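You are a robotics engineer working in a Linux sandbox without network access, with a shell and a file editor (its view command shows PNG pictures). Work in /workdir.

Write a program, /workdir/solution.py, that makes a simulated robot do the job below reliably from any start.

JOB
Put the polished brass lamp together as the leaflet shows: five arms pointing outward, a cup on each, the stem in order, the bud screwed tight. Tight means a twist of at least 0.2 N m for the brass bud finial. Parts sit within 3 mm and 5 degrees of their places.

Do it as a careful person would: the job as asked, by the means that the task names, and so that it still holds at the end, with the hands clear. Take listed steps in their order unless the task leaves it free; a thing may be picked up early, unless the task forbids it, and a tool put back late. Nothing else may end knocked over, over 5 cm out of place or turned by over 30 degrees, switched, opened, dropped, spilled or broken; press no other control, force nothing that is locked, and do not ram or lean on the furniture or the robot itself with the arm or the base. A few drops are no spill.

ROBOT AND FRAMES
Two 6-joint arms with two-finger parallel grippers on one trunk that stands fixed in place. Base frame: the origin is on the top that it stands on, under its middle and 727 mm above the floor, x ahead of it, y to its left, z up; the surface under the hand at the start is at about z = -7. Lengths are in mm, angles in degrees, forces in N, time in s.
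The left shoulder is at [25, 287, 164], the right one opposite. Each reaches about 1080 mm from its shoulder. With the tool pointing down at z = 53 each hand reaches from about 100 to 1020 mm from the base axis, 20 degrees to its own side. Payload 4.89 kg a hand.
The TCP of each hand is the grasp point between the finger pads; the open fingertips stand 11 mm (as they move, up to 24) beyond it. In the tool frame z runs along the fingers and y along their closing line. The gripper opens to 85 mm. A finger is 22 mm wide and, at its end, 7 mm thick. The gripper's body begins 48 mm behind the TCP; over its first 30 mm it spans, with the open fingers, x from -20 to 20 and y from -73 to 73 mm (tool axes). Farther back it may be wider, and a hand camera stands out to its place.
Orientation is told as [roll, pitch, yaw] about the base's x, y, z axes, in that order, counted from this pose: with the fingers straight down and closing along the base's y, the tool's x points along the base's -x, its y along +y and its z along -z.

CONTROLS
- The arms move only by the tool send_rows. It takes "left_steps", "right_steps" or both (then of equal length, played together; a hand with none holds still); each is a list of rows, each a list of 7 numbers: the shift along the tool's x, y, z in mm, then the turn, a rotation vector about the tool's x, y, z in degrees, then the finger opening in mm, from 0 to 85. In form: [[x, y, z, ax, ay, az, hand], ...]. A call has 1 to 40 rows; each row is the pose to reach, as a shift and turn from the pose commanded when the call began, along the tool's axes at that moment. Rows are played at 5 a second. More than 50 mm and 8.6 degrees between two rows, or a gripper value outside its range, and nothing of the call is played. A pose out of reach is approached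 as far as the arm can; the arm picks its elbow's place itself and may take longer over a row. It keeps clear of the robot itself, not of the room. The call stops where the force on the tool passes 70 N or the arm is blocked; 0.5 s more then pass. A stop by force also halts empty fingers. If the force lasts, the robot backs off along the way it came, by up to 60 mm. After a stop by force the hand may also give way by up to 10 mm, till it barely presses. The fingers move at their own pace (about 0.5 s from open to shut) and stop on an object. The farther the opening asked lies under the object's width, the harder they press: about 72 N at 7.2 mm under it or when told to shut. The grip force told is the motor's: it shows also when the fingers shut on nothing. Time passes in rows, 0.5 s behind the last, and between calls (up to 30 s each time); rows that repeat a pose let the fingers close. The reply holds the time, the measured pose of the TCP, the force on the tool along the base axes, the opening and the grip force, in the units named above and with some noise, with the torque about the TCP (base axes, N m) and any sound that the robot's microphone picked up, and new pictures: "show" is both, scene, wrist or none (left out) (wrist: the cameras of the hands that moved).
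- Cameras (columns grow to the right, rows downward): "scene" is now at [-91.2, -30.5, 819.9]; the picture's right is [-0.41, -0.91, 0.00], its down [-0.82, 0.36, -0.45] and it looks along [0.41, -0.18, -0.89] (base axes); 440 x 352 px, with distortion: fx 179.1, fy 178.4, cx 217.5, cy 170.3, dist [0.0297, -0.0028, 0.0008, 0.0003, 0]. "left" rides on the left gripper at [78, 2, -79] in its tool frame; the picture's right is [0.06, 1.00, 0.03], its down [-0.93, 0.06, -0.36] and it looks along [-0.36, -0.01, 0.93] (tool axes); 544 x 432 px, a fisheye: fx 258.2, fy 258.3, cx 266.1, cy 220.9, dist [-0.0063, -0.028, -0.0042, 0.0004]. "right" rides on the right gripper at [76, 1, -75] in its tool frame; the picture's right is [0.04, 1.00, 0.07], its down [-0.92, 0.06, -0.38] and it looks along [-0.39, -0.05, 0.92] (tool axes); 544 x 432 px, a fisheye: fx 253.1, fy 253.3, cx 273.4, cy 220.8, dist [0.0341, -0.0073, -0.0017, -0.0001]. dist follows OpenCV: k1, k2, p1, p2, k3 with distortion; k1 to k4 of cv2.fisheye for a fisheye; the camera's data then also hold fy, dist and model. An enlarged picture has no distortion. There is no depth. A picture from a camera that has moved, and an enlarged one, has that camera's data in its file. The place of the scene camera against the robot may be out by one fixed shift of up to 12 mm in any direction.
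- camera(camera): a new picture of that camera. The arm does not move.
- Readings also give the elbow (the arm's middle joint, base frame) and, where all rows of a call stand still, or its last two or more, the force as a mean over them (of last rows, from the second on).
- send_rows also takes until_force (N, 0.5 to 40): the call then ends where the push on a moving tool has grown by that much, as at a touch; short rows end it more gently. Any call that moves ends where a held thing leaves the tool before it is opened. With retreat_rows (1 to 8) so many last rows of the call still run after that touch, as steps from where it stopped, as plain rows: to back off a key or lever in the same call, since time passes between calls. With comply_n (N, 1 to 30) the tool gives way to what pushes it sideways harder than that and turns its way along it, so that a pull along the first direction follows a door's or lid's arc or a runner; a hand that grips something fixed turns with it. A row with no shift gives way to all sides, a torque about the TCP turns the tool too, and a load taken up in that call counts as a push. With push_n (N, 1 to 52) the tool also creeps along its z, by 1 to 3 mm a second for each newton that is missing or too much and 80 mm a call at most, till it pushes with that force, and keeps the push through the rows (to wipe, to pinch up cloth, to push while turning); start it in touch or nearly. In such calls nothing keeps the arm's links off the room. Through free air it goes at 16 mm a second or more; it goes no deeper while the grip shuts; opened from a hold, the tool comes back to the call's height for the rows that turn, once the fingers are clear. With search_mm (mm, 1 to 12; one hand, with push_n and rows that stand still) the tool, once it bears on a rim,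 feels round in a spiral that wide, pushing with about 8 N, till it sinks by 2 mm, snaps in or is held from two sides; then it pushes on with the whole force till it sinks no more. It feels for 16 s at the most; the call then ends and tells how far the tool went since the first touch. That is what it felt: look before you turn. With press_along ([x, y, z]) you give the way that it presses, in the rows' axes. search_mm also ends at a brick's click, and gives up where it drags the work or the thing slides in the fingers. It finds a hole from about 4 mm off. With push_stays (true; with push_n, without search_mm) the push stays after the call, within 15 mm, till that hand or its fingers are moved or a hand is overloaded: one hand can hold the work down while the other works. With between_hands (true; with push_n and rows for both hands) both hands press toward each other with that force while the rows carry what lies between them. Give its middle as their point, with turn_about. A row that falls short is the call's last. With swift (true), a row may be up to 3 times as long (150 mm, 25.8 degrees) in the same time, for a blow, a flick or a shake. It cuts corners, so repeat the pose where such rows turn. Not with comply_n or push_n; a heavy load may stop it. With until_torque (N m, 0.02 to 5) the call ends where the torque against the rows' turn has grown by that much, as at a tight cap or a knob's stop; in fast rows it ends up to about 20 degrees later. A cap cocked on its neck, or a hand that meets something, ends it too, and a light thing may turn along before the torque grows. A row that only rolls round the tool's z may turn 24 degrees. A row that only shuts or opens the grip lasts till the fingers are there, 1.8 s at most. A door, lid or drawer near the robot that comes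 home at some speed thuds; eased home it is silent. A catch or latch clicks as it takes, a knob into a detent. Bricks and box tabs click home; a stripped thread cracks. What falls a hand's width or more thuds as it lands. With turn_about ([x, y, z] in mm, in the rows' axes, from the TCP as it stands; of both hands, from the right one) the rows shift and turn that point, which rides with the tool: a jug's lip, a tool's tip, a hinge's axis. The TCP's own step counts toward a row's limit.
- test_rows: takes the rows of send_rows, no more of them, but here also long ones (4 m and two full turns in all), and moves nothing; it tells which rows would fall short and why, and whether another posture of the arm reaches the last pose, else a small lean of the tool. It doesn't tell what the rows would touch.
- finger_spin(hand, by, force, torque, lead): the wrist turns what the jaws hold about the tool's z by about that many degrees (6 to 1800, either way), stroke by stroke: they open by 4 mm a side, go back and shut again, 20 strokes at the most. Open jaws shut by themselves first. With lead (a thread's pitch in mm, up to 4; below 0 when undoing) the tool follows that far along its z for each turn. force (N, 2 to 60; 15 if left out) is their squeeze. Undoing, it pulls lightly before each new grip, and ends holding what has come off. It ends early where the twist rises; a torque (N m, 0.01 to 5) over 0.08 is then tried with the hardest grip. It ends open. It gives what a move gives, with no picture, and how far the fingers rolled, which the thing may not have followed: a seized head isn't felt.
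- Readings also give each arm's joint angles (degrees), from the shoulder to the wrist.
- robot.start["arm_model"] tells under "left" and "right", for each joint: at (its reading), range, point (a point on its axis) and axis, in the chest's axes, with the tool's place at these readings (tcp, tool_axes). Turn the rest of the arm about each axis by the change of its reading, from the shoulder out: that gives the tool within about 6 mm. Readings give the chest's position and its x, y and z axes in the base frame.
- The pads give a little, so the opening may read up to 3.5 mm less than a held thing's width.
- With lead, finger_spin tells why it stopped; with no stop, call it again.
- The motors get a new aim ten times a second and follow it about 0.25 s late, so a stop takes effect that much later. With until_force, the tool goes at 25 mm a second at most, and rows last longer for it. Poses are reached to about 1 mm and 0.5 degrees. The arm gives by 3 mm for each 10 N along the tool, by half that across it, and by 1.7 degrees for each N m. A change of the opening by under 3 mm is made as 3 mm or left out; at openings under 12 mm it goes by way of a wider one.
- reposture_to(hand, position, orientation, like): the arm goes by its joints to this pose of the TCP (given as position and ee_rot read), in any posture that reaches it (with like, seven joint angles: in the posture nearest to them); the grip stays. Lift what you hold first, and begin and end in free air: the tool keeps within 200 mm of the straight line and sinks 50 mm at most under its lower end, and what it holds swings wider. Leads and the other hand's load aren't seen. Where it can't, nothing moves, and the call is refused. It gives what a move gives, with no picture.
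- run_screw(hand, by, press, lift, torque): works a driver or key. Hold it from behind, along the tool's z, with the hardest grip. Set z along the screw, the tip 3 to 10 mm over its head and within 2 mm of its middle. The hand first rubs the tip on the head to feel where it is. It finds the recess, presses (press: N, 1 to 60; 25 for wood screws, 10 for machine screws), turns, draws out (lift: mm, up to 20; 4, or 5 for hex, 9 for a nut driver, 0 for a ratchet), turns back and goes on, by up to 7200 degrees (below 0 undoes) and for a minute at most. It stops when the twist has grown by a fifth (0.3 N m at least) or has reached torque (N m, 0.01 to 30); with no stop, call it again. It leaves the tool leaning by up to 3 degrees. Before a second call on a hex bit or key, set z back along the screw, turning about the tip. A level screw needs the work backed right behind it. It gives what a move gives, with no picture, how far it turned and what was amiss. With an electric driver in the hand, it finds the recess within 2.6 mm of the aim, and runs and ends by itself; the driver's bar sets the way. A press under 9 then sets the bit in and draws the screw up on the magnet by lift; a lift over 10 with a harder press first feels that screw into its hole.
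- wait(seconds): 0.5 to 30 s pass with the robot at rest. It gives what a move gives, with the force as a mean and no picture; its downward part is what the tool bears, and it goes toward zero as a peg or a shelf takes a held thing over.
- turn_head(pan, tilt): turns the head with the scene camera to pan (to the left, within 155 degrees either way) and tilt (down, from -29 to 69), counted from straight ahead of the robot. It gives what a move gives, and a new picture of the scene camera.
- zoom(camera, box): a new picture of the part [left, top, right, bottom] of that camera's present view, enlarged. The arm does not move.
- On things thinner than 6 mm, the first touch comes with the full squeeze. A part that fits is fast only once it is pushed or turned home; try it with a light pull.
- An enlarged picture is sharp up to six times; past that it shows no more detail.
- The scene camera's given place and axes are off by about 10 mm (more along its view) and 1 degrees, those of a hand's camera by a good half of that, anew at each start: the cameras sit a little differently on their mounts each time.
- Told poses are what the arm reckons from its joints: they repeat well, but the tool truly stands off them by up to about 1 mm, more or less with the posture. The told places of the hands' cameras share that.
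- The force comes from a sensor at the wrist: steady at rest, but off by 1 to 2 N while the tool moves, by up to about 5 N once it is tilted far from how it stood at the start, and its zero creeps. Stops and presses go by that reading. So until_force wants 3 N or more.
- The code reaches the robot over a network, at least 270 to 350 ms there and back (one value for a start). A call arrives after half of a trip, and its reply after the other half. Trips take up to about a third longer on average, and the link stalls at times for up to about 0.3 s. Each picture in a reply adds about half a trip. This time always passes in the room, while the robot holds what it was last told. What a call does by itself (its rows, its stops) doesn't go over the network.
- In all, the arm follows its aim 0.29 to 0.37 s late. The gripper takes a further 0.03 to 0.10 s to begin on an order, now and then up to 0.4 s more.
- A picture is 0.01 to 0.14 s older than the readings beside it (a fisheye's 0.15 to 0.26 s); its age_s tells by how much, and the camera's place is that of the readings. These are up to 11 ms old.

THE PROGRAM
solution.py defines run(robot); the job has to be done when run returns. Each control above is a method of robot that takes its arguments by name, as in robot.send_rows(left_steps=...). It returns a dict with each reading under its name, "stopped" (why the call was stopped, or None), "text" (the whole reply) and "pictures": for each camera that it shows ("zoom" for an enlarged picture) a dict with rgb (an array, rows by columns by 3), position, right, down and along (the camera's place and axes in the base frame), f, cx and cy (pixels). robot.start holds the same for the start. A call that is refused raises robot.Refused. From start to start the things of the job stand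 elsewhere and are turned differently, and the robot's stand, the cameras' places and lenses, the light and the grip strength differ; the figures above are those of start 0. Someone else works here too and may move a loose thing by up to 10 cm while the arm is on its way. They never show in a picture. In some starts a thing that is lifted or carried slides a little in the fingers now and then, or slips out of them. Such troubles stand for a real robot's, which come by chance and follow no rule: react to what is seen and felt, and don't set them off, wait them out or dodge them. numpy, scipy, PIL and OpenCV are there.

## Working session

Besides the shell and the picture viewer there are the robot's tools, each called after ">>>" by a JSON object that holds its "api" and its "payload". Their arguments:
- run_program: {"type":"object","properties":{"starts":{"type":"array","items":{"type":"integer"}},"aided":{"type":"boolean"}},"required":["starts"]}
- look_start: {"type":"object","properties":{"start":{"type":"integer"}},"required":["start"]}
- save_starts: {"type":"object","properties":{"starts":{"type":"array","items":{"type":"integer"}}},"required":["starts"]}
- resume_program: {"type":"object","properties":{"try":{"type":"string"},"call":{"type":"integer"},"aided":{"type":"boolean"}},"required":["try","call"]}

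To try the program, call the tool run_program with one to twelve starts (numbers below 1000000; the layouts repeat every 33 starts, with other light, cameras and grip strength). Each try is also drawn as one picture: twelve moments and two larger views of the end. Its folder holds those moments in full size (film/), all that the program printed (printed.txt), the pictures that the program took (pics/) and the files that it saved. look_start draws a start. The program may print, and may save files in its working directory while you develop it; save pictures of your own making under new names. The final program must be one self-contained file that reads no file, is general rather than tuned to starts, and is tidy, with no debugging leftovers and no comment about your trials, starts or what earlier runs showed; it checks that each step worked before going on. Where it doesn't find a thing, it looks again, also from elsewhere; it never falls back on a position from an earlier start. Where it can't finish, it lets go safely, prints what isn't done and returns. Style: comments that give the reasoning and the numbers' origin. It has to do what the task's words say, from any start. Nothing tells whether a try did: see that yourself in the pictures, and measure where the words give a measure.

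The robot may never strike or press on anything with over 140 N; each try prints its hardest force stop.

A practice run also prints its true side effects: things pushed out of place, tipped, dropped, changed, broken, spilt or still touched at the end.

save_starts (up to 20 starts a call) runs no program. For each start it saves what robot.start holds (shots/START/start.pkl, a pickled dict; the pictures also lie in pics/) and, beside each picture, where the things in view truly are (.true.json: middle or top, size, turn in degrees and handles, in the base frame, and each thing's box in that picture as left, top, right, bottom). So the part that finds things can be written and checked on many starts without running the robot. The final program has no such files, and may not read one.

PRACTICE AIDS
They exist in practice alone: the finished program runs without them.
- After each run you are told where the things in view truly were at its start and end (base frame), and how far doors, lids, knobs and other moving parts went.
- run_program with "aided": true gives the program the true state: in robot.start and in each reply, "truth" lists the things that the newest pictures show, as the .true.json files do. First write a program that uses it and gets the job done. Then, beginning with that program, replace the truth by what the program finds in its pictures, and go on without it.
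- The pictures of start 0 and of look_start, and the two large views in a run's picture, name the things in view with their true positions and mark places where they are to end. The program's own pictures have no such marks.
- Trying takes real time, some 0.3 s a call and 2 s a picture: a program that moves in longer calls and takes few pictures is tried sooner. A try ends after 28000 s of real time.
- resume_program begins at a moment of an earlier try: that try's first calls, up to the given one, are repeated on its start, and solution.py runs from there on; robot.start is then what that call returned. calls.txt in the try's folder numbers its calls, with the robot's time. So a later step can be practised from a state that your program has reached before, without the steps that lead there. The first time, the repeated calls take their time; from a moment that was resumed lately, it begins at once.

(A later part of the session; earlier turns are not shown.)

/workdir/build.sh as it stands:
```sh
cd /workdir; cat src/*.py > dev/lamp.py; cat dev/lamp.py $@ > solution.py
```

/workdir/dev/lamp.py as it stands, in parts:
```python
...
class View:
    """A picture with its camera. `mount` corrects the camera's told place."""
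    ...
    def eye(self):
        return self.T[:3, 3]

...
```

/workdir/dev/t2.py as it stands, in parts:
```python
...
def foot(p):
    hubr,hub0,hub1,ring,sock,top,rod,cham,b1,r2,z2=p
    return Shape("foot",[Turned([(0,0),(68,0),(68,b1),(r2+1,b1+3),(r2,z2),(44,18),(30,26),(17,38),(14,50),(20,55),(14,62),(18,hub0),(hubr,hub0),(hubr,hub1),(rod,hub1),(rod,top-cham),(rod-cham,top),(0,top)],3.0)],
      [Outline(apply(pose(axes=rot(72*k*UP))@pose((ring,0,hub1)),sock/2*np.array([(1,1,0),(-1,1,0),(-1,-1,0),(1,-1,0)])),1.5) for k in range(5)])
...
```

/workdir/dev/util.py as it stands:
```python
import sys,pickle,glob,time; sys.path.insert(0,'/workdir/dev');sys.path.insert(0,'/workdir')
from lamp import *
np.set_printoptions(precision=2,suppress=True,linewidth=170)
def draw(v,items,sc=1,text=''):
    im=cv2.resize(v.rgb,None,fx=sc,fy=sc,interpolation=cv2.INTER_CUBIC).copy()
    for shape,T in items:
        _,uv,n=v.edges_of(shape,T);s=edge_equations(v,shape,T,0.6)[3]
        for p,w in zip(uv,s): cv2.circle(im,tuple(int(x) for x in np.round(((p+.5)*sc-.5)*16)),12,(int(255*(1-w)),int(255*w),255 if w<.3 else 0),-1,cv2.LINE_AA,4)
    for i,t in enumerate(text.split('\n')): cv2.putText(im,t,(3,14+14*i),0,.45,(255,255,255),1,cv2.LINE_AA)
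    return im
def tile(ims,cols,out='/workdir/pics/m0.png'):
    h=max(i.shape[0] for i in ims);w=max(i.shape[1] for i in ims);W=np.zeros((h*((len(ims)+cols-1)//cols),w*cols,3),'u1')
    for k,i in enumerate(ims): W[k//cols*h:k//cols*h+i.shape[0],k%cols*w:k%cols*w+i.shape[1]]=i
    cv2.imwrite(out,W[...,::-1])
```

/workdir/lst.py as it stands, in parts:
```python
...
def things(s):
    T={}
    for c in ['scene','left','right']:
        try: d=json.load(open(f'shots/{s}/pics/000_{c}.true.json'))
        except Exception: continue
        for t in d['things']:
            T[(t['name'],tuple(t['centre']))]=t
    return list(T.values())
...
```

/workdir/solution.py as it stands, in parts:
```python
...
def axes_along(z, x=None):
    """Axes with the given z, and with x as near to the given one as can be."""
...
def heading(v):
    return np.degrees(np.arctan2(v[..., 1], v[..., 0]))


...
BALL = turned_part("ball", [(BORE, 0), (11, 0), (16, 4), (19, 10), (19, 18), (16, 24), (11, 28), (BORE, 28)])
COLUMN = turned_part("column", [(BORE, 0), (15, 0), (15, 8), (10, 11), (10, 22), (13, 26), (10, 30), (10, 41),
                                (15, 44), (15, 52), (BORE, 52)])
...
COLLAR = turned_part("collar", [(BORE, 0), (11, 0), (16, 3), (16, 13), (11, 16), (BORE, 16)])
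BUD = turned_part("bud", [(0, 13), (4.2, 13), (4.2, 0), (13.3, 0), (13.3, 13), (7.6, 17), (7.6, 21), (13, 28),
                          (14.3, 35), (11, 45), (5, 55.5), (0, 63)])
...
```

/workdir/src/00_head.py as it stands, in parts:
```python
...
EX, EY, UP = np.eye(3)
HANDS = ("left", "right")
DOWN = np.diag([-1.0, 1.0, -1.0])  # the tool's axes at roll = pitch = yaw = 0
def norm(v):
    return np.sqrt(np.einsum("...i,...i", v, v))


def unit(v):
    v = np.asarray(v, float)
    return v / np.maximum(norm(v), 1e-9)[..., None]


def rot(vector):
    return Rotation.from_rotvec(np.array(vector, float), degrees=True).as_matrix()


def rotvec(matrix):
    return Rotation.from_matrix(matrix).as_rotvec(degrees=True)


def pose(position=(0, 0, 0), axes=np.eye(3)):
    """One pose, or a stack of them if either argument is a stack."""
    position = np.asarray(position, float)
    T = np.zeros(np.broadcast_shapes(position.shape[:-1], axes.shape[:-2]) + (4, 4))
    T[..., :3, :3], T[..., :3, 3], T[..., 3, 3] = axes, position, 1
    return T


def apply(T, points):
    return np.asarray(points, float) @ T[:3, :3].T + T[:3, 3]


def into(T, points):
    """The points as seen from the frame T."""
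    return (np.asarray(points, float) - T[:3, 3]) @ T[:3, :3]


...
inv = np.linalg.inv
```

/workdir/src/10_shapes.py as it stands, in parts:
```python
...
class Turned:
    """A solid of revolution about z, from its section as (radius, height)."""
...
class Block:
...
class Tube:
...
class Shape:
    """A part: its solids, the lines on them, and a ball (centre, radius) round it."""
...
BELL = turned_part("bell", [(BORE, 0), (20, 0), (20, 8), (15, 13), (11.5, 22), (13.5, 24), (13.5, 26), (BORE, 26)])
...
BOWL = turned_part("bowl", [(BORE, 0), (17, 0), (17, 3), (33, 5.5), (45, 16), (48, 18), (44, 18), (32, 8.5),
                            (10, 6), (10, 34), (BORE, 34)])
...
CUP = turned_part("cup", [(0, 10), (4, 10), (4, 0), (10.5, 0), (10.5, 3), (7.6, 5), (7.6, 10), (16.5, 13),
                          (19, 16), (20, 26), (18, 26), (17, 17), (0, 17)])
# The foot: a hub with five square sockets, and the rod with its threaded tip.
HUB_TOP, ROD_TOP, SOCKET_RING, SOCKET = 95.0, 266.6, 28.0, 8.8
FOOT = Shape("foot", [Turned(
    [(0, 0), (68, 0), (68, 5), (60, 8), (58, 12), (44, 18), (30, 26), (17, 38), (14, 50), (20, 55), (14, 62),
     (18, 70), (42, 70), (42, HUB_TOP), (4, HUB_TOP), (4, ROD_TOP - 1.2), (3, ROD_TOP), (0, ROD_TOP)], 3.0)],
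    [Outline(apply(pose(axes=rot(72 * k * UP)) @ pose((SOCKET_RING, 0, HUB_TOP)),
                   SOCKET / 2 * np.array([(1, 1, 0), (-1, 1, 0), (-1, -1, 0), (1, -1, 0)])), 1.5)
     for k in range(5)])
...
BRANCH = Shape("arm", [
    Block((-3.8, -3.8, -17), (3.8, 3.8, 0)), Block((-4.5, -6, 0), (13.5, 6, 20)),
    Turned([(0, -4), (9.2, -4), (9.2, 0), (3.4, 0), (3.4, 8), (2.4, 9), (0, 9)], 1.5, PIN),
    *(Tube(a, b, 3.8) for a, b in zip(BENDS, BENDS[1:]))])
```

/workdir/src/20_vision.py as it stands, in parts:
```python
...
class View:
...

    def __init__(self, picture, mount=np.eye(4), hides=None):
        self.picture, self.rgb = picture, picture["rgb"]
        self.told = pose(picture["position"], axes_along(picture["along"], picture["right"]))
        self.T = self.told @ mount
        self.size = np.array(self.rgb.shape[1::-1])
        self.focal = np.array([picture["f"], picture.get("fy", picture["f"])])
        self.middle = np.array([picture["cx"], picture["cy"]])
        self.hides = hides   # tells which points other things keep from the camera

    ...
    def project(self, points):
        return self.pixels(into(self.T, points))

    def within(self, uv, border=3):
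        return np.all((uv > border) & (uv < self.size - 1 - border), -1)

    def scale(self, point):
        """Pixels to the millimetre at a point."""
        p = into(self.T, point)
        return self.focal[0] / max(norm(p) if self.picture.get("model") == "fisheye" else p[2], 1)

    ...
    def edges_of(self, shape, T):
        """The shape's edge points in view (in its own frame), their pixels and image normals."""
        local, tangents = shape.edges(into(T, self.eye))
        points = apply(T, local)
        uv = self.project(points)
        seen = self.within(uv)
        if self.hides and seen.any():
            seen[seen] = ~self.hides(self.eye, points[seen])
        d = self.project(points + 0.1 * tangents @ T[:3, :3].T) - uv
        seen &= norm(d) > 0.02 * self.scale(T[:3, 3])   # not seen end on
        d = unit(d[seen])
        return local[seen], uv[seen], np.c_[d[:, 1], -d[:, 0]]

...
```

View /workdir/pics/m0.png

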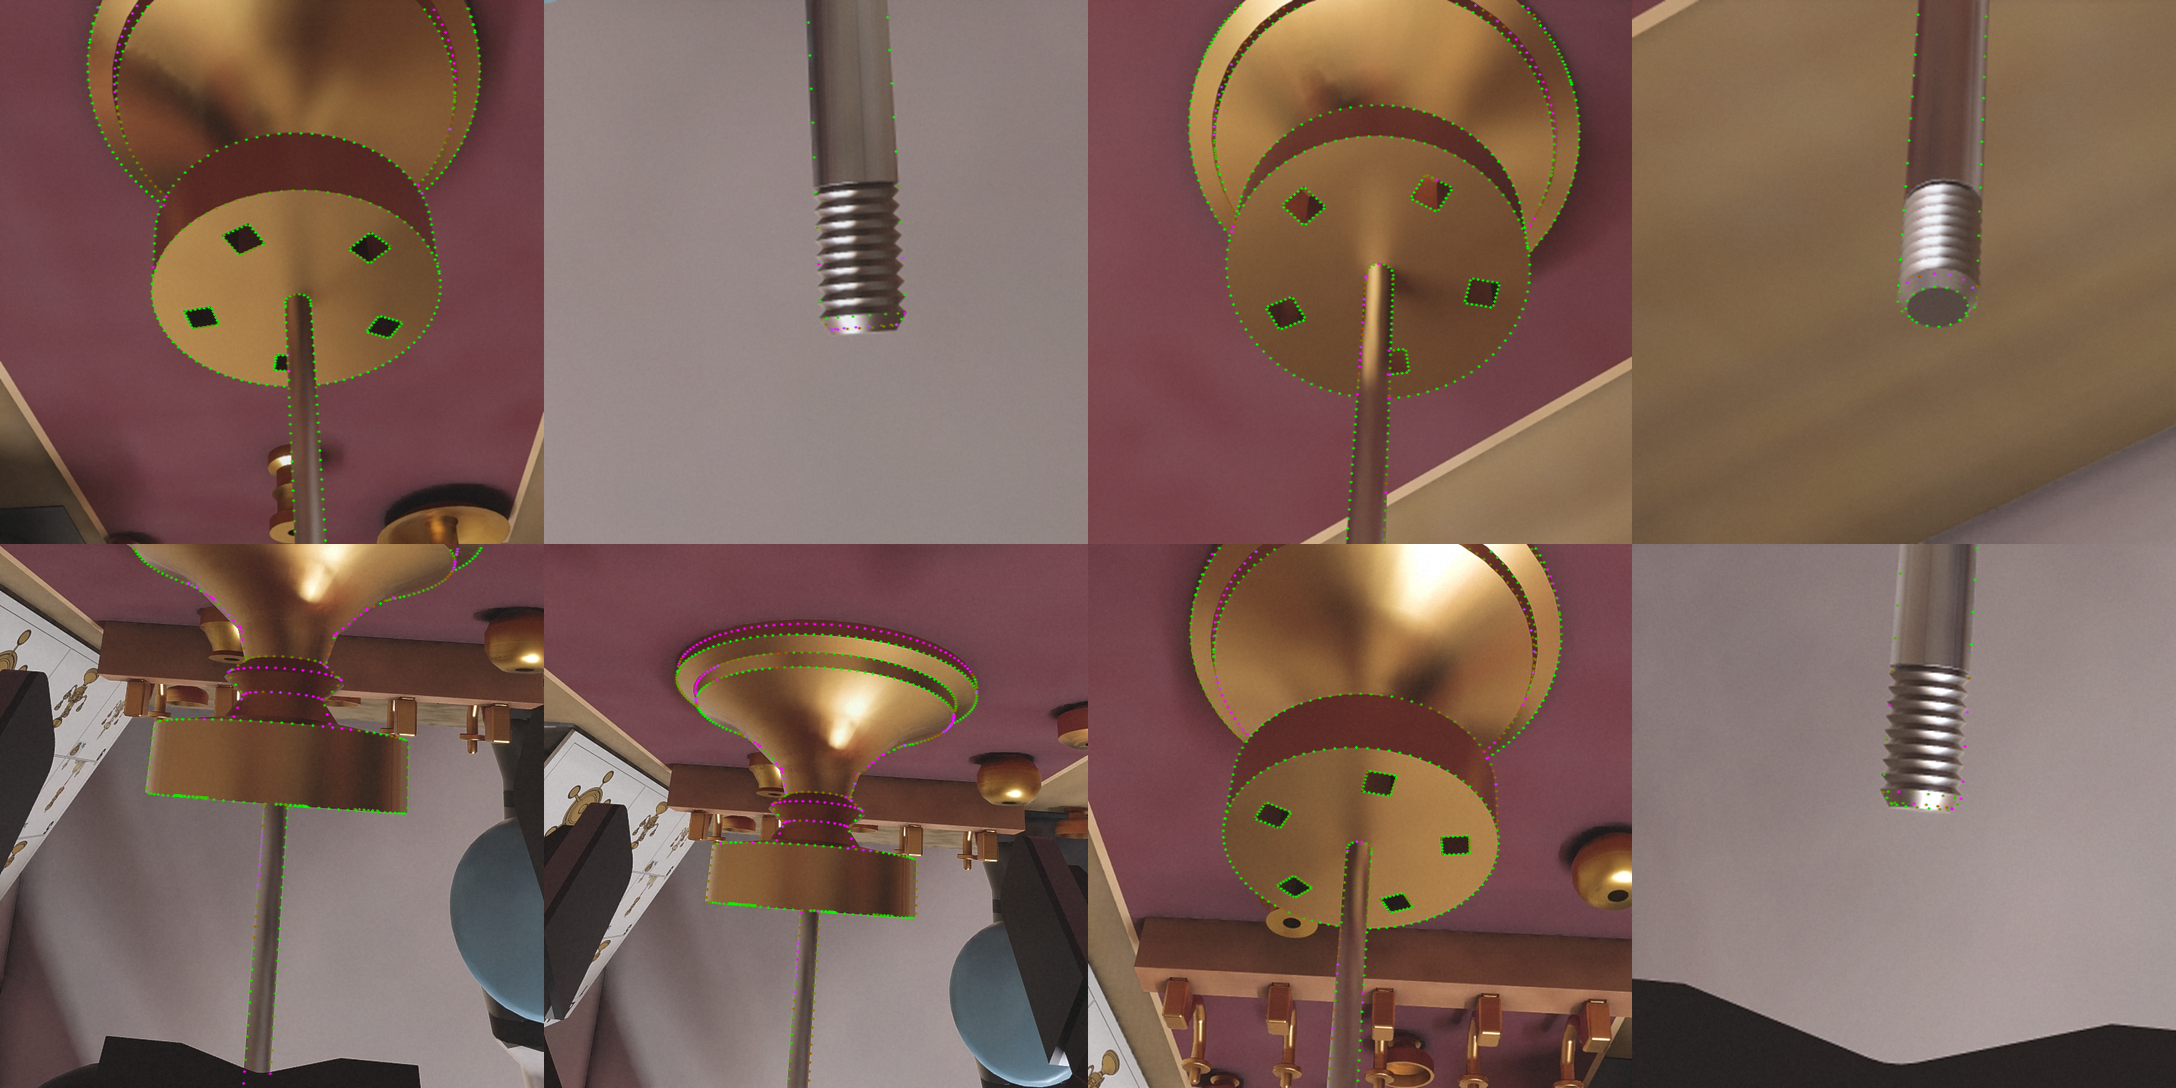

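```bash
cd /workdir && python3 - <<'E'
s=open('src/10_shapes.py').read()
s=s.replace("95.0, 266.6, 28.0, 8.8","98.0, 266.6, 30.0, 8.5")
s=s.replace('''[(0, 0), (68, 0), (68, 5), (60, 8), (58, 12), (44, 18), (30, 26), (17, 38), (14, 50), (20, 55), (14, 62),
     (18, 70), (42, 70), (42, HUB_TOP), (4, HUB_TOP), (4, ROD_TOP - 1.2), (3, ROD_TOP), (0, ROD_TOP)]''','''[(0, 0), (68, 0), (68, 5.8), (60, 9), (58, 14), (44, 20), (30, 30), (18, 42), (15, 52), (21, 58), (15, 66),
     (22, 76), (43, 76), (43, HUB_TOP), (3.9, HUB_TOP), (3.9, ROD_TOP - 0.9), (3, ROD_TOP), (0, ROD_TOP)]''')
s+='''

class Balls:
    """A solid made of balls, given as rows of centre and radius."""

    def __init__(self, rows):
        self.rows = rows
        self.skin = np.vstack([rows[:, :3] + rows[:, 3:], rows[:, :3] - rows[:, 3:]])

    def distance(self, points):
        gaps = cdist(points.reshape(-1, 3), self.rows[:, :3]) - self.rows[:, 3]
        return gaps.min(1).reshape(points.shape[:-1])


class Thing:
    """A shape at a pose. `margin` is how far out that pose may be."""

    def __init__(self, shape, T=np.eye(4), margin=0.0):
        self.shape, self.T, self.margin = shape, T, margin

    @property
    def centre(self):
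        return apply(self.T, self.shape.centre)

    @property
    def axis(self):
        return self.T[:3, 2]

    def distance(self, points):
        return self.shape.distance(into(self.T, points)) - self.margin

    def hides(self, eye, points):
        """Which of the points it keeps from the eye: each ray walks on by its distance from it."""
        ray, length = unit(points - eye), norm(points - eye)
        middle = ray @ (self.centre - eye)
        half = np.sqrt(np.maximum((self.shape.radius + self.margin) ** 2 - norm(self.centre - eye) ** 2
                                  + middle ** 2, 0))
        gone, end = np.maximum(middle - half, 0), np.minimum(middle + half, length - 1.5)
        hidden, walking = np.zeros(len(points), bool), np.flatnonzero(gone < end)
        for _ in range(24):
            if len(walking):
                free = self.distance(eye + gone[walking, None] * ray[walking])
                hidden[walking] = free < 0.1
                gone[walking] += np.maximum(free, 1)
                walking = walking[~hidden[walking] & (gone[walking] < end[walking])]
        return hidden
'''
open('src/10_shapes.py','w').write(s)
E
cat > src/30_body.py <<'E'

# ----------------------------------------------------------------------------
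# The robot's body. Lengths are those of robot.start["arm_model"] for the right
# arm; the left one is its mirror image. Girths are taken from pictures.
# ----------------------------------------------------------------------------

SHOULDER = np.array([60.0, -420.0, 164.1])
UPPER_ARM, FOREARM, SIDE_STEP, WRIST, TOOL_LENGTH = 425.0, 392.0, 134.0, 100.0, 242.0
MIRROR = {"right": np.eye(4), "left": np.diag([1.0, -1, 1, 1])}
# The joints' ranges, less a reserve, and short of the stretched elbow and the aligned wrist.
JOINT_LOW, JOINT_HIGH = np.array([[-165, -90, 14, -61, 16, -170], [165, 107, 160, 268, 164, 170]], float)


def balls(a, b, radius):
    """A row of overlapping balls from a to b."""
    count = int(np.ceil(norm(np.subtract(b, a)) / (0.9 * radius))) + 1
    return np.c_[np.linspace(a, b, count), np.full(count, float(radius))]


def both_sides(rows):
    return np.vstack([rows, rows * (1, -1, 1, 1)])


# Balls round each link in its own frame, with 10 mm to spare on the arm and 2 mm on the hand.
LINKS = [np.vstack([balls((0, 0, -20), (0, 0, 0), 70), balls((0, 50, 0), (0, 158, 0), 72)]),
         np.vstack([balls((0, 138, 70), (0, 138, 370), 62), balls((0, 27, 425), (0, 147, 425), 70)]),
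         np.vstack([balls((0, 7, 70), (0, 7, 340), 50), balls((0, -13, 392), (0, 90, 392), 52)]),
         balls((-10, 0, 0), (60, 0, 0), 52),
         np.vstack([balls((0, 0, -262), (0, 0, -160), 50), balls((0, 0, -135), (0, 0, -115), 43),
                    balls((0, -20, -86), (0, 20, -86), 26),                                     # palm
                    balls((48, 0, -112), (60, 0, -106), 17), balls((72, 0, -97), (88, 0, -95), 23),   # camera
                    both_sides(balls((-41, 8, -93), (-41, 8, -108), 17))])]                     # cable box


def fingertip(opening):
    """How far the fingertips stand beyond the TCP: they swing on links 57 mm long."""
    return np.sqrt(57.0 ** 2 - (opening / 2 - 5) ** 2) - 32.5


def finger_balls(opening):
    y, z = opening / 2, fingertip(opening)
    across = [(11, y + dy, z, 0) for dy in (0, 7.5)]                                 # the tip's corners
    across += [(7.5, y + 3.8, z - dz, 3.8) for dz in np.linspace(3.8, 34, 6)]        # pad
    across += [(3, y + 9.5, z - 11, 5.5), (3, y + 11, z - 21, 6.5), (5, y + 14, z - 33, 8),   # its back
               (6, y + 22, z - 49, 11), (13, y + 7.5, z - 45, 7.5)]                  # knuckles
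    across += [(12, y + 7.5 + t * (5.7 - y), z - 45 - t * (z + 32.5), 9) for t in (0.25, 0.5, 0.75)]
    across += [(4, y + 25 + t * (35 - y), z - 51 - t * (z + 29), 13) for t in (0.33, 0.67, 1)]
    return both_sides(np.array([(x, y, z, r) for half, y, z, r in across
                                for x in np.linspace(-half, half, 2 if half < 7 else 3)]))


def link_frames(side, q):
    """The frames of the five LINKS for joint angles q (..., 6); the last is the tool's."""
    def turn(axis, by, at=(0, 0, 0)):
        return pose(at, rot(np.multiply.outer(by.ravel(), axis)).reshape(by.shape + (3, 3)))

    q = np.moveaxis(q, -1, 0)
    frames = [turn(UP, q[0], SHOULDER)]
    for joint in (turn(EY, q[1]), turn(EY, q[2], UPPER_ARM * UP), turn(EY, -q[3], (0, SIDE_STEP, FOREARM)),
                  turn(EX, 90 - q[4], WRIST * EX) @ pose(axes=DOWN) @ turn(UP, q[5], TOOL_LENGTH * UP)):
        frames.append(frames[-1] @ joint)
    frames = [MIRROR[side] @ frame for frame in frames]
    return frames[:-1] + [frames[-1] @ MIRROR[side]]


def joints_for(side, T):
    """Joint angles for tool poses, with the elbow up as at the start; NaN where out of reach."""
    T = MIRROR[side] @ T @ MIRROR[side]
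    along = T[..., :3, 2]
    wrist = T[..., :3, 3] - TOOL_LENGTH * along - SHOULDER
    ahead = np.sqrt(np.maximum(wrist[..., 0] ** 2 + wrist[..., 1] ** 2 - SIDE_STEP ** 2, 0))
    pan = np.arctan2(wrist[..., 1], wrist[..., 0]) - np.arctan2(SIDE_STEP, ahead)
    forward = np.stack([np.cos(pan), np.sin(pan), 0 * pan], -1)
    sideways = np.einsum("...i,...ij", np.cross(UP, forward), T[..., :3, :3])   # in the tool's axes
    pitch = np.arctan2(-np.sum(along * forward, -1), -along[..., 2])
    x, z = ahead - WRIST * np.cos(pitch), wrist[..., 2] + WRIST * np.sin(pitch)
    elbow = np.arccos(np.clip((x * x + z * z - UPPER_ARM ** 2 - FOREARM ** 2) / (2 * UPPER_ARM * FOREARM), -1, 1))
    lift = np.arctan2(x, z) - np.arctan2(FOREARM * np.sin(elbow), UPPER_ARM + FOREARM * np.cos(elbow))
    q = np.degrees(np.stack([(pan + np.pi) % (2 * np.pi) - np.pi, lift, elbow, lift + elbow - pitch,
                             np.arccos(np.clip(sideways[..., 2], -1, 1)),
                             np.arctan2(sideways[..., 0], sideways[..., 1])], -1))
    # With the wrist nearly over the shoulder, the first joint would whip round.
    reached = np.all((q >= JOINT_LOW) & (q <= JOINT_HIGH), -1) & (ahead > 60)
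    return np.where(reached[..., None], q, np.nan)


def carried(frames, rows):
    """Balls that ride on a frame, or on each of a stack of frames."""
    centres = rows[:, :3] @ np.swapaxes(frames[..., :3, :3], -1, -2) + frames[..., None, :3, 3]
    return np.concatenate([centres, np.broadcast_to(rows[:, 3:], centres.shape[:-1] + (1,))], -1)


# What stands fixed in the base frame: the arms' pedestals and the scene camera's mast.
TRUNK = Thing(Shape("trunk", [Tube((0, 0, 0), (0, 0, 30), 62), Block((-115, -45, 70), (80, 45, 110)),
                              Tube((0, 0, 100), (-105, 0, 550), 36), Tube((-105, 0, 550), (-160, 0, 800), 40),
                              Tube((-170, 0, 840), (-110, 0, 830), 85)]), margin=8)
PEDESTALS = {side: Thing(Shape("pedestal", [Turned([(0, -15), (78, -15), (78, 25), (64, 40), (64, 150), (0, 150)], 8)]),
                         pose(apply(MIRROR[side], SHOULDER * (1, 1, 0))), 3) for side in HANDS}
E
sh build.sh; cat > dev/t3.py <<'E'
from util import *
for s in range(0,40,8):
    d=pickle.load(open(f'shots/{s}/start.pkl','rb'))
    for h in HANDS:
        T=pose(d[h+'_position'],Rotation.from_euler('xyz',d[h+'_ee_rot'],degrees=True).as_matrix()@DOWN)
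        q=joints_for(h,T);print(q,np.delete(d[h+'_joint angles'],2),np.abs(link_frames(h,q)[-1]-T).max())
import re,ast
for l in open('runs/008_start2/printed.txt'):
    m=re.findall(r'\[[^\]]*\]',l)
    if len(m)==5 and ' q ' in l:
        p,e,_,_,q=[np.array(ast.literal_eval(x)) for x in m]
        T=pose(p,Rotation.from_euler('xyz',e,degrees=True).as_matrix()@DOWN)
        print(min(np.nan_to_num(np.abs(joints_for(h,T)-np.delete(q,2)).max(),nan=999) for h in HANDS).round(1),end=' ')
E
python3 dev/t3.py; python3 - <<'E'
import sys;sys.path.insert(0,'/workdir/dev')
from util import *
log=pickle.load(open('/workdir/runs/008_start2/log.pkl','rb'))
ims=[]
for e in log:
    if e['tag']=='pole':
        v=View(e['pic']);im=v.rgb.copy()
        u,w=np.meshgrid(np.arange(0,544,2.),np.arange(0,544,2.));P=apply(v.T,np.stack([(u-v.middle[0])/v.focal[0],(w-v.middle[1])/v.focal[1],u*0+1],-1).reshape(-1,3)*1500)
        o='left' if e['hand']=='right' else 'right'
        F=link_frames(o,joints_for(o,e['TL' if o=='left' else 'TR']));arm=Thing(Shape('arm',[Balls(np.vstack([carried(f,l) for f,l in zip(F,LINKS)]))]))
        for t in (TRUNK,PEDESTALS[o],arm):
            m=t.hides(v.eye,P).reshape(u.shape).astype('u1');c,_=cv2.findContours(m,cv2.RETR_LIST,1);cv2.drawContours(im,[x*2 for x in c],-1,(0,255,0))
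        ims.append(im)
tile(ims,3)
E
```

```text
[14.73  5.67 91.87 97.54 90.   14.73] [14.7  5.7 91.8 97.5 90.  14.8] 1.4210854715202004e-13
[ 1.22 -8.13 92.48 84.45 90.    1.12] [ 1.2 -8.1 92.5 84.4 90.   1.1] 1.1368683772161603e-13
[ 2.71 -6.51 91.09 84.58 89.9   2.81] [ 2.7 -6.5 91.1 84.5 89.9  2.8] 5.684341886080802e-14
[ 6.82  3.   95.91 98.9  90.1   6.82] [ 6.8  3.  95.9 98.9 90.1  6.8] 2.2737367544323206e-13
[ 0.35 -8.96 94.26 85.31 89.9   0.35] [ 0.3 -9.  94.2 85.3 89.9  0.3] 1.123160166645243e-16
[17.24  7.92 82.98 90.9  90.   17.24] [17.2  7.9 83.  90.9 90.  17.3] 1.1368683772161603e-13
[ 1.42 13.28 81.82 95.19 90.    1.52] [ 1.4 13.3 81.7 95.1 90.   1.5] 2.2737367544323206e-13
[13.07  3.6  89.1  92.7  90.   13.07] [13.1  3.6 89.1 92.7 90.  13. ] 2.2737367544323206e-13
[34.52 14.45 82.93 97.38 90.   34.52] [34.5 14.4 82.9 97.4 90.  34.5] 1.4921397450962104e-13
[-33.13  -7.92 100.86  92.95  90.   -33.03] [-33.1  -7.9 100.9  92.9  90.  -33. ] 1.1368683772161603e-13
0.1 0.1 0.0 0.1 275.5 0.1 0.1 0.1 0.0 0.1 0.1 0.1 275.1 0.1 0.1 0.1 0.1 0.1 0.1 0.1 0.1 0.1 
```

View /workdir/pics/m0.png

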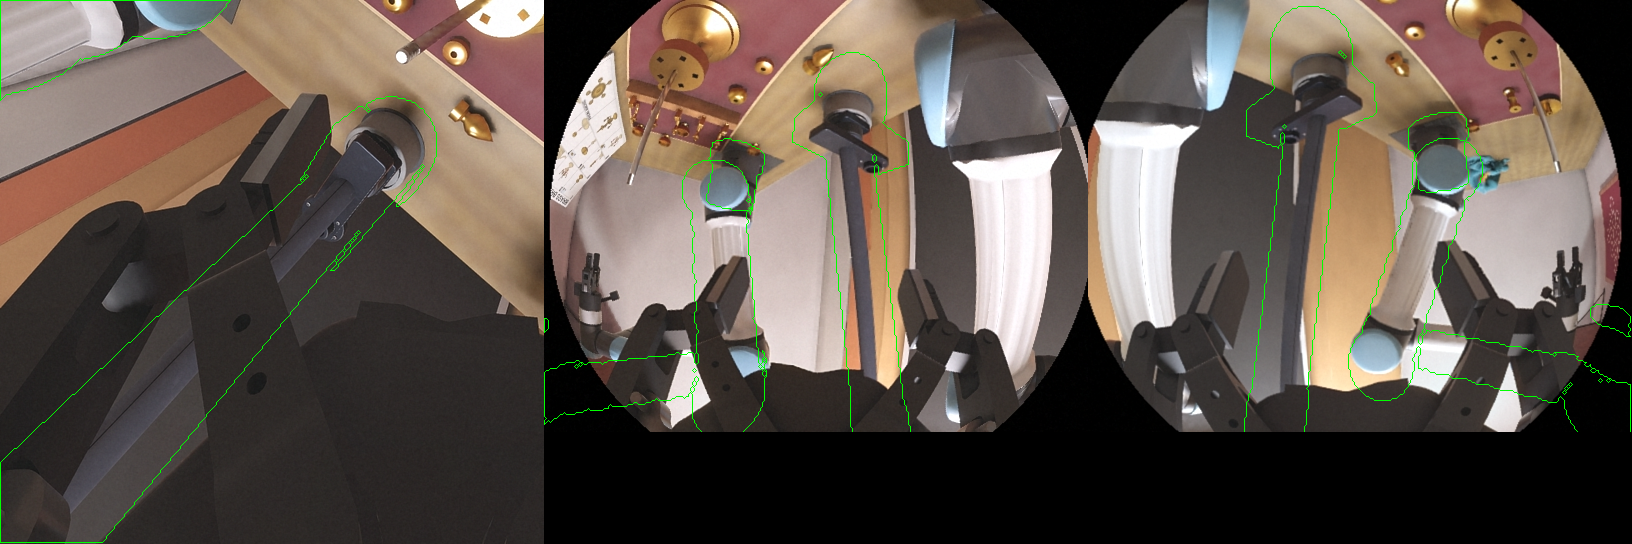

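```bash
cd /workdir && python3 - <<'E'
s=open('src/30_body.py').read()
s=s.replace('''[Tube((0, 0, 0), (0, 0, 30), 62), Block((-115, -45, 70), (80, 45, 110)),
                              Tube((0, 0, 100), (-105, 0, 550), 36), Tube((-105, 0, 550), (-160, 0, 800), 40),''','''[Tube((0, 0, 0), (0, 0, 45), 50), Block((-115, -35, 70), (78, 35, 110)),
                              Tube((0, 0, 100), (-105, 0, 550), 28), Tube((-105, 0, 550), (-160, 0, 800), 36),''')
open('src/30_body.py','w').write(s)
s=open('src/20_vision.py').read()
s=s.replace("def __init__(self, picture, mount=np.eye(4), hides=None):","def __init__(self, picture, mount=np.eye(4), blockers=()):")
s=s.replace("self.hides = hides   # tells which points other things keep from the camera","self.blockers = list(blockers)   # the things that may stand before what is looked for")
s=s.replace('''        if self.hides and seen.any():
            seen[seen] = ~self.hides(self.eye, points[seen])
''','')
s=s.replace("        seen = self.within(uv)\n","        seen = self.sees(points)\n")
s=s.replace('''    def scale(self, point):''','''    def sees(self, points, border=3):
        seen = self.within(self.project(points), border)
        for thing in self.blockers:
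            seen[seen] = ~thing.hides(self.eye, points[seen])
        return seen

    def scale(self, point):''')
open('src/20_vision.py','w').write(s)
E
cat > src/40_rig.py <<'E'

# ----------------------------------------------------------------------------
# The workplace, and moving in it. The robot keeps clear only of itself, so
# every way is checked here against the furniture and all that has been seen.
# ----------------------------------------------------------------------------

# The furniture is told in the bench frame, which is found from the mat: its origin lies
# in the mat's top, x runs across the mat to the back wall. Measured on rectified pictures.
MAT = Block((-140, -645, -9), (160, 190, 0))
TABLE = Block((-400, -1400, -80), (400, 545, -9))
RACK = Block((-140, -55, 0), (140, -25, 35))


def furniture(bench):
    def slope(name, foot, lean, low, high, margin):
        return Thing(Shape(name, [Block(low, high)]), bench @ pose(foot, rot(lean * EY)), margin)

    walls = [Block((400, -2000, -800), (900, 1000, 2000)), Block((-1200, -2000, -800), (-750, 1000, 2000)),
             Block((-1200, 545, -800), (900, 1000, 2000)), Block((-1200, -2000, -800), (900, -1400, 2000)),
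             Block((100, -2000, 755), (400, 1000, 2000)),          # shelf
             Block((-300, -1190, -9), (-80, -860, 65))]            # a crumpled shirt
    return [Thing(Shape("table", [TABLE, MAT]), bench), Thing(Shape("rack", [RACK]), bench),
            slope("leaflet", (170, 0, -9), 19.4, (0, -100, 0), (200, 325, 320), 10),
            Thing(Shape("walls", walls), bench, 20),
            slope("brackets", (400, 0, 590), -56.6, (0, -1400, 0), (200, 545, 300), 5)]


HEADROOM = 66    # mm over the mat: ways between places pass above any loose part, seen or not
BERTH = 12       # mm kept from everything on those ways
LEVERS = np.array([10, 10, 10, 6, 5, 2.5])   # mm that the hand moves for a degree of each joint, about
ROW_SHIFT, ROW_TURN = 46, 8                  # just under what one row may move


class Trouble(Exception):
    """A step did not work out."""


class Rig:
    """The robot with what it knows of its surroundings."""

    def __init__(self, robot):
        self.robot, self.reading = robot, robot.start
        self.bench, self.room, self.things = np.eye(4), [], []
        self.hands = [Hand(self, side) for side in HANDS]
        self.hands[0].other, self.hands[1].other = self.hands[::-1]
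        self.random = np.random.default_rng(0)

    def call(self, control, **arguments):
        try:
            reply = getattr(self.robot, control)(**arguments)
        except self.robot.Refused as refusal:
            raise Trouble(f"{control} was refused: {refusal}") from None
        if "left_position" in reply:
            self.reading = reply
        return reply

    def set_bench(self, bench):
        self.bench, self.room = bench, furniture(bench)

    def zoom(self, camera, whole, point, radius):
        """An enlarged picture of a ball round a point. `whole` is the camera's present view."""
        middle = whole.project(point)
        half = max(radius * whole.scale(point), whole.size[0] / 12)   # no more detail past six times
        low, high = np.clip([middle - half, middle + half], 0, whole.size).round().astype(int)
        if not whole.within(middle):
            raise Trouble("the place is out of the camera's view")
        return self.call("zoom", camera=camera, box=[*map(int, low), *map(int, high)])["pictures"]["zoom"]


class Hand:
    def __init__(self, rig, side):
        self.rig, self.side, self.other = rig, side, None
        self.opening, self.held = 85.0, None   # `held` is a Thing in the tool's frame
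        self.lens = rig.reading["pictures"][side]
        self.camera, self.mount = inv(self.T) @ View(self.lens).told, np.eye(4)

    def read(self, name):
        return np.array(self.rig.reading[f"{self.side}_{name}"], float)

    @property
    def T(self):
        return pose(self.read("position"),
                    Rotation.from_euler("xyz", self.read("ee_rot"), degrees=True).as_matrix() @ DOWN)

    @property
    def q(self):
        return np.delete(self.read("joint angles"), 2)   # the third reading is no real joint

    # --- Clearance

    def body(self, q=None):
        """This arm as an obstacle to the other, with one wide ball for the fingers and their load."""
        frames = link_frames(self.side, self.q if q is None else q)
        rows = [carried(f, link) for f, link in zip(frames + frames[-1:], LINKS + [np.array([[0.0, 0, -15, 85]])])]
        return Thing(Shape("robot arm", [Balls(np.concatenate(rows, -2).reshape(-1, 4))]), margin=10)

    def obstacles(self, *but):
        return [t for t in self.rig.room + self.rig.things if t not in but] + [TRUNK, PEDESTALS[self.other.side]]

    def clearance(self, q, obstacles, opening, held=None):
        """For each row of joint angles: the least gap to the obstacles and to the arm itself
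        (gaps over 60 mm count as 60), and the height of the lowest point over the mat."""
        tool = [LINKS[-1], finger_balls(opening)]
        if held:
            tool.append(np.c_[apply(held.T, held.shape.skin), np.zeros(len(held.shape.skin))])
        links = [carried(f, rows) for f, rows in zip(link_frames(self.side, q), LINKS[:-1] + [np.vstack(tool)])]
        body, outer = np.concatenate(links, 1), np.concatenate(links[2:], 1)
        least = np.full(len(q), 60.0)
        for thing, rows in [(t, body) for t in obstacles] + [(PEDESTALS[self.side], outer)]:
            near = norm(rows[..., :3] - thing.centre) - rows[..., 3] < thing.shape.radius + thing.margin + 60
            if near.any():
                gaps = np.full(near.shape, 60.0)
                gaps[near] = thing.distance(rows[near][:, :3]) - rows[near][:, 3]
                least = np.minimum(least, gaps.min(1))
        for i, (inner, hand) in enumerate(zip(np.concatenate(links[:3], 1), links[-1][:, 3:])):
            least[i] = min(least[i], (cdist(inner[:, :3], hand[:, :3]) - inner[:, 3:] - hand[:, 3]).min() + 5)
        return least, (body[..., 2] - body[..., 3]).min(1) - self.rig.bench[2, 3]

    def leeway(self, q, obstacles, opening, held=None):
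        """Clearance for ways between places, which also keep the headroom."""
        least, lowest = self.clearance(q, obstacles, opening, held)
        return np.minimum(least, lowest - HEADROOM)

    # --- Moving

    def send(self, poses, **options):
        """Plays tool poses as rows; gives the last reply."""
        for first in range(0, len(poses), 40):
            steps = inv(self.T) @ np.array(poses[first:first + 40])
            rows = np.c_[steps[:, :3, 3], rotvec(steps[:, :3, :3]), np.full(len(steps), self.opening)]
            reply = self.rig.call("send_rows", **{f"{self.side}_steps": rows.round(3).tolist()}, **options)
            if reply["stopped"]:
                break
        return reply

    def follow(self, poses):
        """Plays poses that are expected to touch nothing, and checks the arrival."""
        reply = self.send(poses)
        if reply["stopped"]:
            raise Trouble(f"the {self.side} arm was stopped: {reply['stopped']}")
        if norm(self.T[:3, 3] - poses[-1][:3, 3]) > 15:
            raise Trouble(f"the {self.side} arm fell short")

    def straight(self, goal, step=ROW_SHIFT):
        """Poses on the straight way to a goal."""
        way = inv(self.T) @ goal
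        shift, turn = way[:3, 3], rotvec(way[:3, :3])
        share = np.linspace(0, 1, 2 + int(max(norm(shift) / step, norm(turn) / ROW_TURN)))[1:, None]
        return list(self.T @ pose(share * shift, rot(share * turn)))

    def move(self, goal, step=30):
        self.follow(self.straight(goal, step) + [goal])   # the arm lags by about a row

    def grip(self, opening):
        self.opening = float(opening)
        self.send([self.T])
        return float(self.read("finger_gap"))

    def route(self, goal):
        """Corners of a free way in joint space: trees grown from both ends, then cut short."""
        start, obstacles, random = self.q, self.obstacles() + [self.other.body()], self.rig.random
        ends = np.array([start, goal])
        cramped = self.leeway(ends, obstacles, self.opening, self.held)

        def free_part(a, b):
            q = np.linspace(a, b, 2 + int(norm((b - a) * LEVERS) / BERTH))[1:]
            # Close to an end that is cramped itself, it is enough to gain room.
            needed = np.minimum((cramped - 3 + 0.1 * cdist(q * LEVERS, ends * LEVERS)).min(1), BERTH)
            free = self.leeway(q, obstacles, self.opening, self.held) >= needed
            free &= ~np.isnan(joints_for(self.side, link_frames(self.side, q)[-1])[:, 0]) | (needed < BERTH) \
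                | (norm((q - start) * LEVERS) < 60)
            return q[:np.argmin(np.r_[free, False])], free.all()

        def grow(tree, target):
            branch = min(tree, key=lambda b: norm((b[-1] - target) * LEVERS))
            q, reached = free_part(branch[-1], target)
            if reached or len(q) > 4:
                tree.append(branch + [target if reached else q[-3]])
            return reached

        trees = [[start]], [[goal]]
        for attempt in range(400):
            one, two = trees[attempt % 2], trees[1 - attempt % 2]
            if attempt:
                spread = min(60 + 6 * attempt, 500)   # try small detours first, upward ones above all
                detour = (random.normal(size=6) - (0, 0.7, 0.7, 0.8, 0, 0)) * spread / LEVERS
                grow(one, np.clip(start + random.random() * (goal - start) + detour, JOINT_LOW, JOINT_HIGH))
            if grow(two, one[-1][-1]):
                break
        else:
            raise Trouble(f"no free way for the {self.side} arm")
        corners = trees[0][-1] + trees[1][-1][-2::-1]
        for _ in range(2 * (len(corners) > 2)):   # once from either end
            rest = [q for a, b in zip(corners, corners[1:]) for q in np.linspace(a, b, 4)[1:]]
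            corners = corners[:1]
            while rest:
                far = next((i for i in range(len(rest) - 1, 0, -1) if free_part(corners[-1], rest[i])[1]), 0)
                corners, rest = corners + [rest[far]], rest[far + 1:]
            corners.reverse()
        return corners

    def travel(self, goal):
        """Goes to joint angles by a free way."""
        corners = self.route(goal)
        for a, b in zip(corners, corners[1:]):   # a call for each leg, as the arm would cut the corners
            fine = link_frames(self.side, np.linspace(a, b, 1000))[-1]
            steps = inv(fine[:-1]) @ fine[1:]
            rows = np.cumsum(np.maximum(norm(steps[:, :3, 3]) / ROW_SHIFT, norm(rotvec(steps[:, :3, :3])) / ROW_TURN))
            marks = np.linspace(0, rows[-1], 2 + int(rows[-1]))[1:-1]
            self.follow([*fine[np.searchsorted(rows, marks)], fine[-1], fine[-1]])

    def make_room(self, q):
        """Parks the other arm clear of these joint angles of this one, unless it is so already."""
        other, swept = self.other, self.body(np.array(q))
        if other.clearance(other.q[None], [swept], other.opening)[0][0] > 35:
            return
        # The tool points down throughout; the arm is more or less folded and turned aside.
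        parks = np.array([(pan, lift, elbow, lift + elbow, 90, 0) for pan in range(-135, 46, 15)
                          for lift, elbow in ((-30, 125), (-15, 112), (0, 95), (-45, 110))], float)
        parks = parks[other.leeway(parks, other.obstacles() + [self.body()], other.opening, other.held) > BERTH]
        room = other.clearance(parks, [Thing(swept.shape, margin=150)], other.opening)[0] + 140
        if not len(parks) or room.max() < BERTH:
            raise Trouble(f"the {other.side} arm cannot make room")
        other.travel(parks[np.argmax(room - 1000 * (room < BERTH) - 0.1 * norm((parks - other.q) * LEVERS))])

    # --- Looking

    def fingers(self):
        """The hand's own parts that its camera sees."""
        gap = float(self.read("finger_gap"))
        pads = [Block((-11.5, y, fingertip(gap) - 38), (11.5, y + 8, fingertip(gap) + 0.5))
                for y in (gap / 2, -gap / 2 - 8)]
        rows = np.vstack([finger_balls(gap), LINKS[-1][LINKS[-1][:, 0] == 0]])
        return Thing(Shape("fingers", pads + [Balls(rows)]), self.T)

    def look(self, point=None, radius=None, but=()):
        """The camera's whole view, or an enlarged one of a ball round a point."""
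        if point is None:
            picture = self.rig.call("camera", camera=self.side)["pictures"][self.side]
        else:
            whole = View(self.lens)
            whole.T = self.T @ self.camera @ self.mount
            picture = self.rig.zoom(self.side, whole, point, radius)
        blockers = [Thing(t.shape, t.T) for t in self.rig.things + self.rig.room[1:3] if t not in but]
        if self.held and self.held not in but:
            blockers.append(Thing(self.held.shape, self.T @ self.held.T, 1))
        return View(picture, self.mount, blockers + [self.fingers(), TRUNK, *PEDESTALS.values()])
E
sh build.sh && python3 -c "
import sys;sys.path.insert(0,'dev')
from util import *
print(len(finger_balls(40)),[len(l) for l in LINKS],[(s.name,len(s.skin),round(s.radius)) for s in (BELL,CUP,BOWL,BRANCH,FOOT)])"
```

```text
100 [5, 10, 11, 3, 17] [('bell', 90, 24), ('cup', 121, 24), ('bowl', 228, 48), ('arm', 126, 49), ('foot', 332, 150)]
```

```bash
cd /workdir && python3 - <<'E'
s=open('src/40_rig.py').read()
s=s.replace('''links[-1][:, 3:])):
            least[i] = min(least[i], (cdist(inner[:, :3], hand[:, :3]) - inner[:, 3:] - hand[:, 3]).min() + 5)''','''links[-1][:, 4:])):
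            # The hand's place against its own arm is well known, so a gap there counts threefold.
            least[i] = min(least[i], 3 * (cdist(inner[:, :3], hand[:, :3]) - inner[:, 3:] - hand[:, 3]).min())''')
s=s.replace('''    def look(self, point=None''','''    def vantage(self, point, eyes, costs=0, but=()):
        """The cheapest (cost, joint angles) that put the camera at one of `eyes`, facing a point."""
        costs = costs + np.zeros(len(eyes))
        probes = point + np.vstack([np.zeros(3), 15 * np.eye(3)[:2], -15 * np.eye(3)[:2]])
        walls = [t for t in self.obstacles(*but) if t is not self.rig.room[0]] + [PEDESTALS[self.side]]
        costs += [600 * np.any([t.hides(eye, probes) for t in walls if t.distance(point) > 0], 0).mean() for eye in eyes]
        # The point is kept 10 degrees over the picture's middle, away from the fingers.
        rolls = pose(axes=rot(np.outer(np.arange(0, 360, 30), UP)) @ rot(-10 * EX)) @ inv(self.camera @ self.mount)
        q = joints_for(self.side, np.concatenate([pose(eye, axes_along(point - eye)) @ rolls for eye in eyes]))
        costs = np.repeat(costs, len(rolls)) + 0.25 * norm((q - self.q) * LEVERS) + strain(q)
        order, obstacles = np.argsort(costs)[:np.isfinite(costs).sum()], self.obstacles() + [self.other.shoulder]
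        for some in (order[i:i + 30] for i in range(0, len(order), 30)):
            for i in some[self.leeway(q[some], obstacles, self.opening, self.held) > BERTH]:
                arm = Thing(Shape("robot arm", [Balls(self.body(q[i]).shape.solids[0].rows[:ARM_BALLS])]))
                if not arm.hides(eyes[i // len(rolls)], point[None])[0]:
                    return costs[i], q[i]
        return np.inf, None

    def go(self, q):
        self.make_room([q])
        self.travel(q)

    def look(self, point=None''')
s=s.replace('''class Trouble(Exception):''','''def strain(q):
    """A cost for joint angles within 30 degrees of their limits."""
    return 3 * np.maximum(30 - np.minimum(q - JOINT_LOW, JOINT_HIGH - q), 0).sum(-1)


def around(point, distances, elevations, headings=range(0, 360, 30)):
    """Places to look at a point from."""
    return np.array([point + d * rot(h * UP) @ rot(-e * EY) @ EX
                     for d in distances for e in elevations for h in headings])


class Trouble(Exception):''')
s=s.replace('''        self.camera, self.mount = inv(self.T) @ View(self.lens).told, np.eye(4)
''','''        self.camera, self.mount = inv(self.T) @ View(self.lens).told, np.eye(4)
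        self.shoulder = Thing(Shape("shoulder", [Tube((0, 0, 0), (0, 0, 200), 80)]), pose(apply(MIRROR[side], SHOULDER)))
''')
open('src/40_rig.py','w').write(s)
s=open('src/30_body.py').read()
s=s.replace('''

def fingertip(opening):''','''
ARM_BALLS = sum(map(len, LINKS[:-1]))


def fingertip(opening):''').replace("# cable box\n\nARM","# cable box\nARM")
open('src/30_body.py','w').write(s)
E
cat > dev/aid.py <<'E'

# ---- development only
import pickle,time,traceback
np.set_printoptions(precision=2,suppress=True,linewidth=170)
LOG=[]
KIND={'branch lamp foot':FOOT,'brass lamp arm':BRANCH,'small oil cup':CUP,'brass bell piece':BELL,'brass ball piece':BALL,'brass column':COLUMN,'large oil bowl':BOWL,'brass collar':COLLAR,'brass bud finial':BUD}
def from_truth(rig,truth):
    if isinstance(truth,dict): truth=truth['things']
    C=np.array([a['centre'] for a in truth if 'arm' in a['name']]);d=C[-1]-C[0]
    z0=[t for t in truth if 'foot' in t['name']][0]['foot_top_z'][0]
    rig.set_bench(pose([*C.mean(0)[:2],z0],rot(heading(d)*UP)))
    for t in truth:
        s=KIND.get(t['name'])
        if s is None: continue
        R=rot((t['yaw']-18*(s is FOOT))*UP)
        if s is BRANCH: R=rig.bench[:3,:3]@rot(90*UP)@rot(t['tilt']*EY)
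        rig.things.append(Thing(s,pose(t['centre'],R)@pose(-s.centre),0 if t['tilt']<6 else 15))
def keep(tag,hand,view,**k):
    LOG.append(dict(tag=tag,hand=hand.side if hand else 'scene',pic=view.picture,T=hand.T if hand else None,gap=float(hand.read('finger_gap')) if hand else 0,**k));return view
def save(): pickle.dump(LOG,open('log.pkl','wb'))
def say(h,tag=''):
    r=h.rig.reading
    print(tag,'t',r['time'],h.T[:3,3],h.read('ee_rot'),'F',h.read('ft_force'),'M',h.read('wrist_torque'),'gap',h.read('finger_gap'),h.read('finger_force'),'|',r['stopped'],[l for l in r['text'].split('\n') if not l.startswith(('left_','right_','chest','head','time','stopped'))])
E
cat > dev/e5.py <<'E'
def run(robot):
    rig=Rig(robot);from_truth(rig,robot.start['truth'])
    bud=Thing(BUD,pose([132,-72,12],rot(90*EX))@pose(-BUD.centre),10);rig.things.append(bud)
    L,R=rig.hands;foot=rig.things[0]
    def views(h,tag,point,rad,specs,but):
        for d,e,hs in specs:
            t=time.process_time()
            c,q=h.vantage(point,around(point,[d],[e],hs),but=but)
            if q is None: print('none',tag,d,e,hs);continue
            t1=time.process_time()
            try: h.go(q)
            except Trouble as x: print(x);say(h);continue
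            print(tag,d,e,'cpu %.2f %.2f'%(t1-t,time.process_time()-t1),rig.reading['time'],h.q-q)
            keep(tag,h,h.look(point,rad,but),at=but[0].T if but else None)
    try:
        for h,s in ((R,-1),(L,1)):
            views(h,'foot',foot.T[:3,3]+(0,0,80),70,[(260,45,[s*60,s*90,s*120]),(260,60,[180,s*150]),(240,25,[s*90,s*120]),(260,55,[0,s*30])],[foot])
            for g in (12,40,85):
                h.grip(g);keep('pads',h,h.look(h.T[:3,3],30+g/2))
        for shape,h,s in ((BELL,L,1),(BALL,L,1),(CUP,L,1),(BRANCH,L,1),(BUD,R,-1),(COLLAR,R,-1),(COLUMN,R,-1),(BOWL,R,-1)):
            t=[t for t in rig.things if t.shape is shape][0 if shape is BRANCH else -1]
            al=range(0,360,15)
            views(h,shape.name,t.centre,shape.radius*1.3,[(280,19,al),(170,40,al),(190,65,[180,150,210,120,240]),(210,88,al)]+([(250,25,[180,170,190,160,200])] if shape is BRANCH else []),[t])
        for h,y in ((R,-645),(L,190)):
            for x in (-140,160): views(h,'corner',apply(rig.bench,(x,y,0)),60,[(260,85,range(0,360,60))],[])
        for x in (-140,140): views(L,'rack',apply(rig.bench,(x,-40,36)),60,[(260,85,range(0,360,60))],[])
        views(L,'leaflet',apply(rig.bench,(190,110,140)),260,[(330,30,[180,170,190]),],[])
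    except Exception: traceback.print_exc()
    save()
E
sh build.sh dev/aid.py dev/e5.py && python3 -m py_compile solution.py
```

```text
(no output)
```

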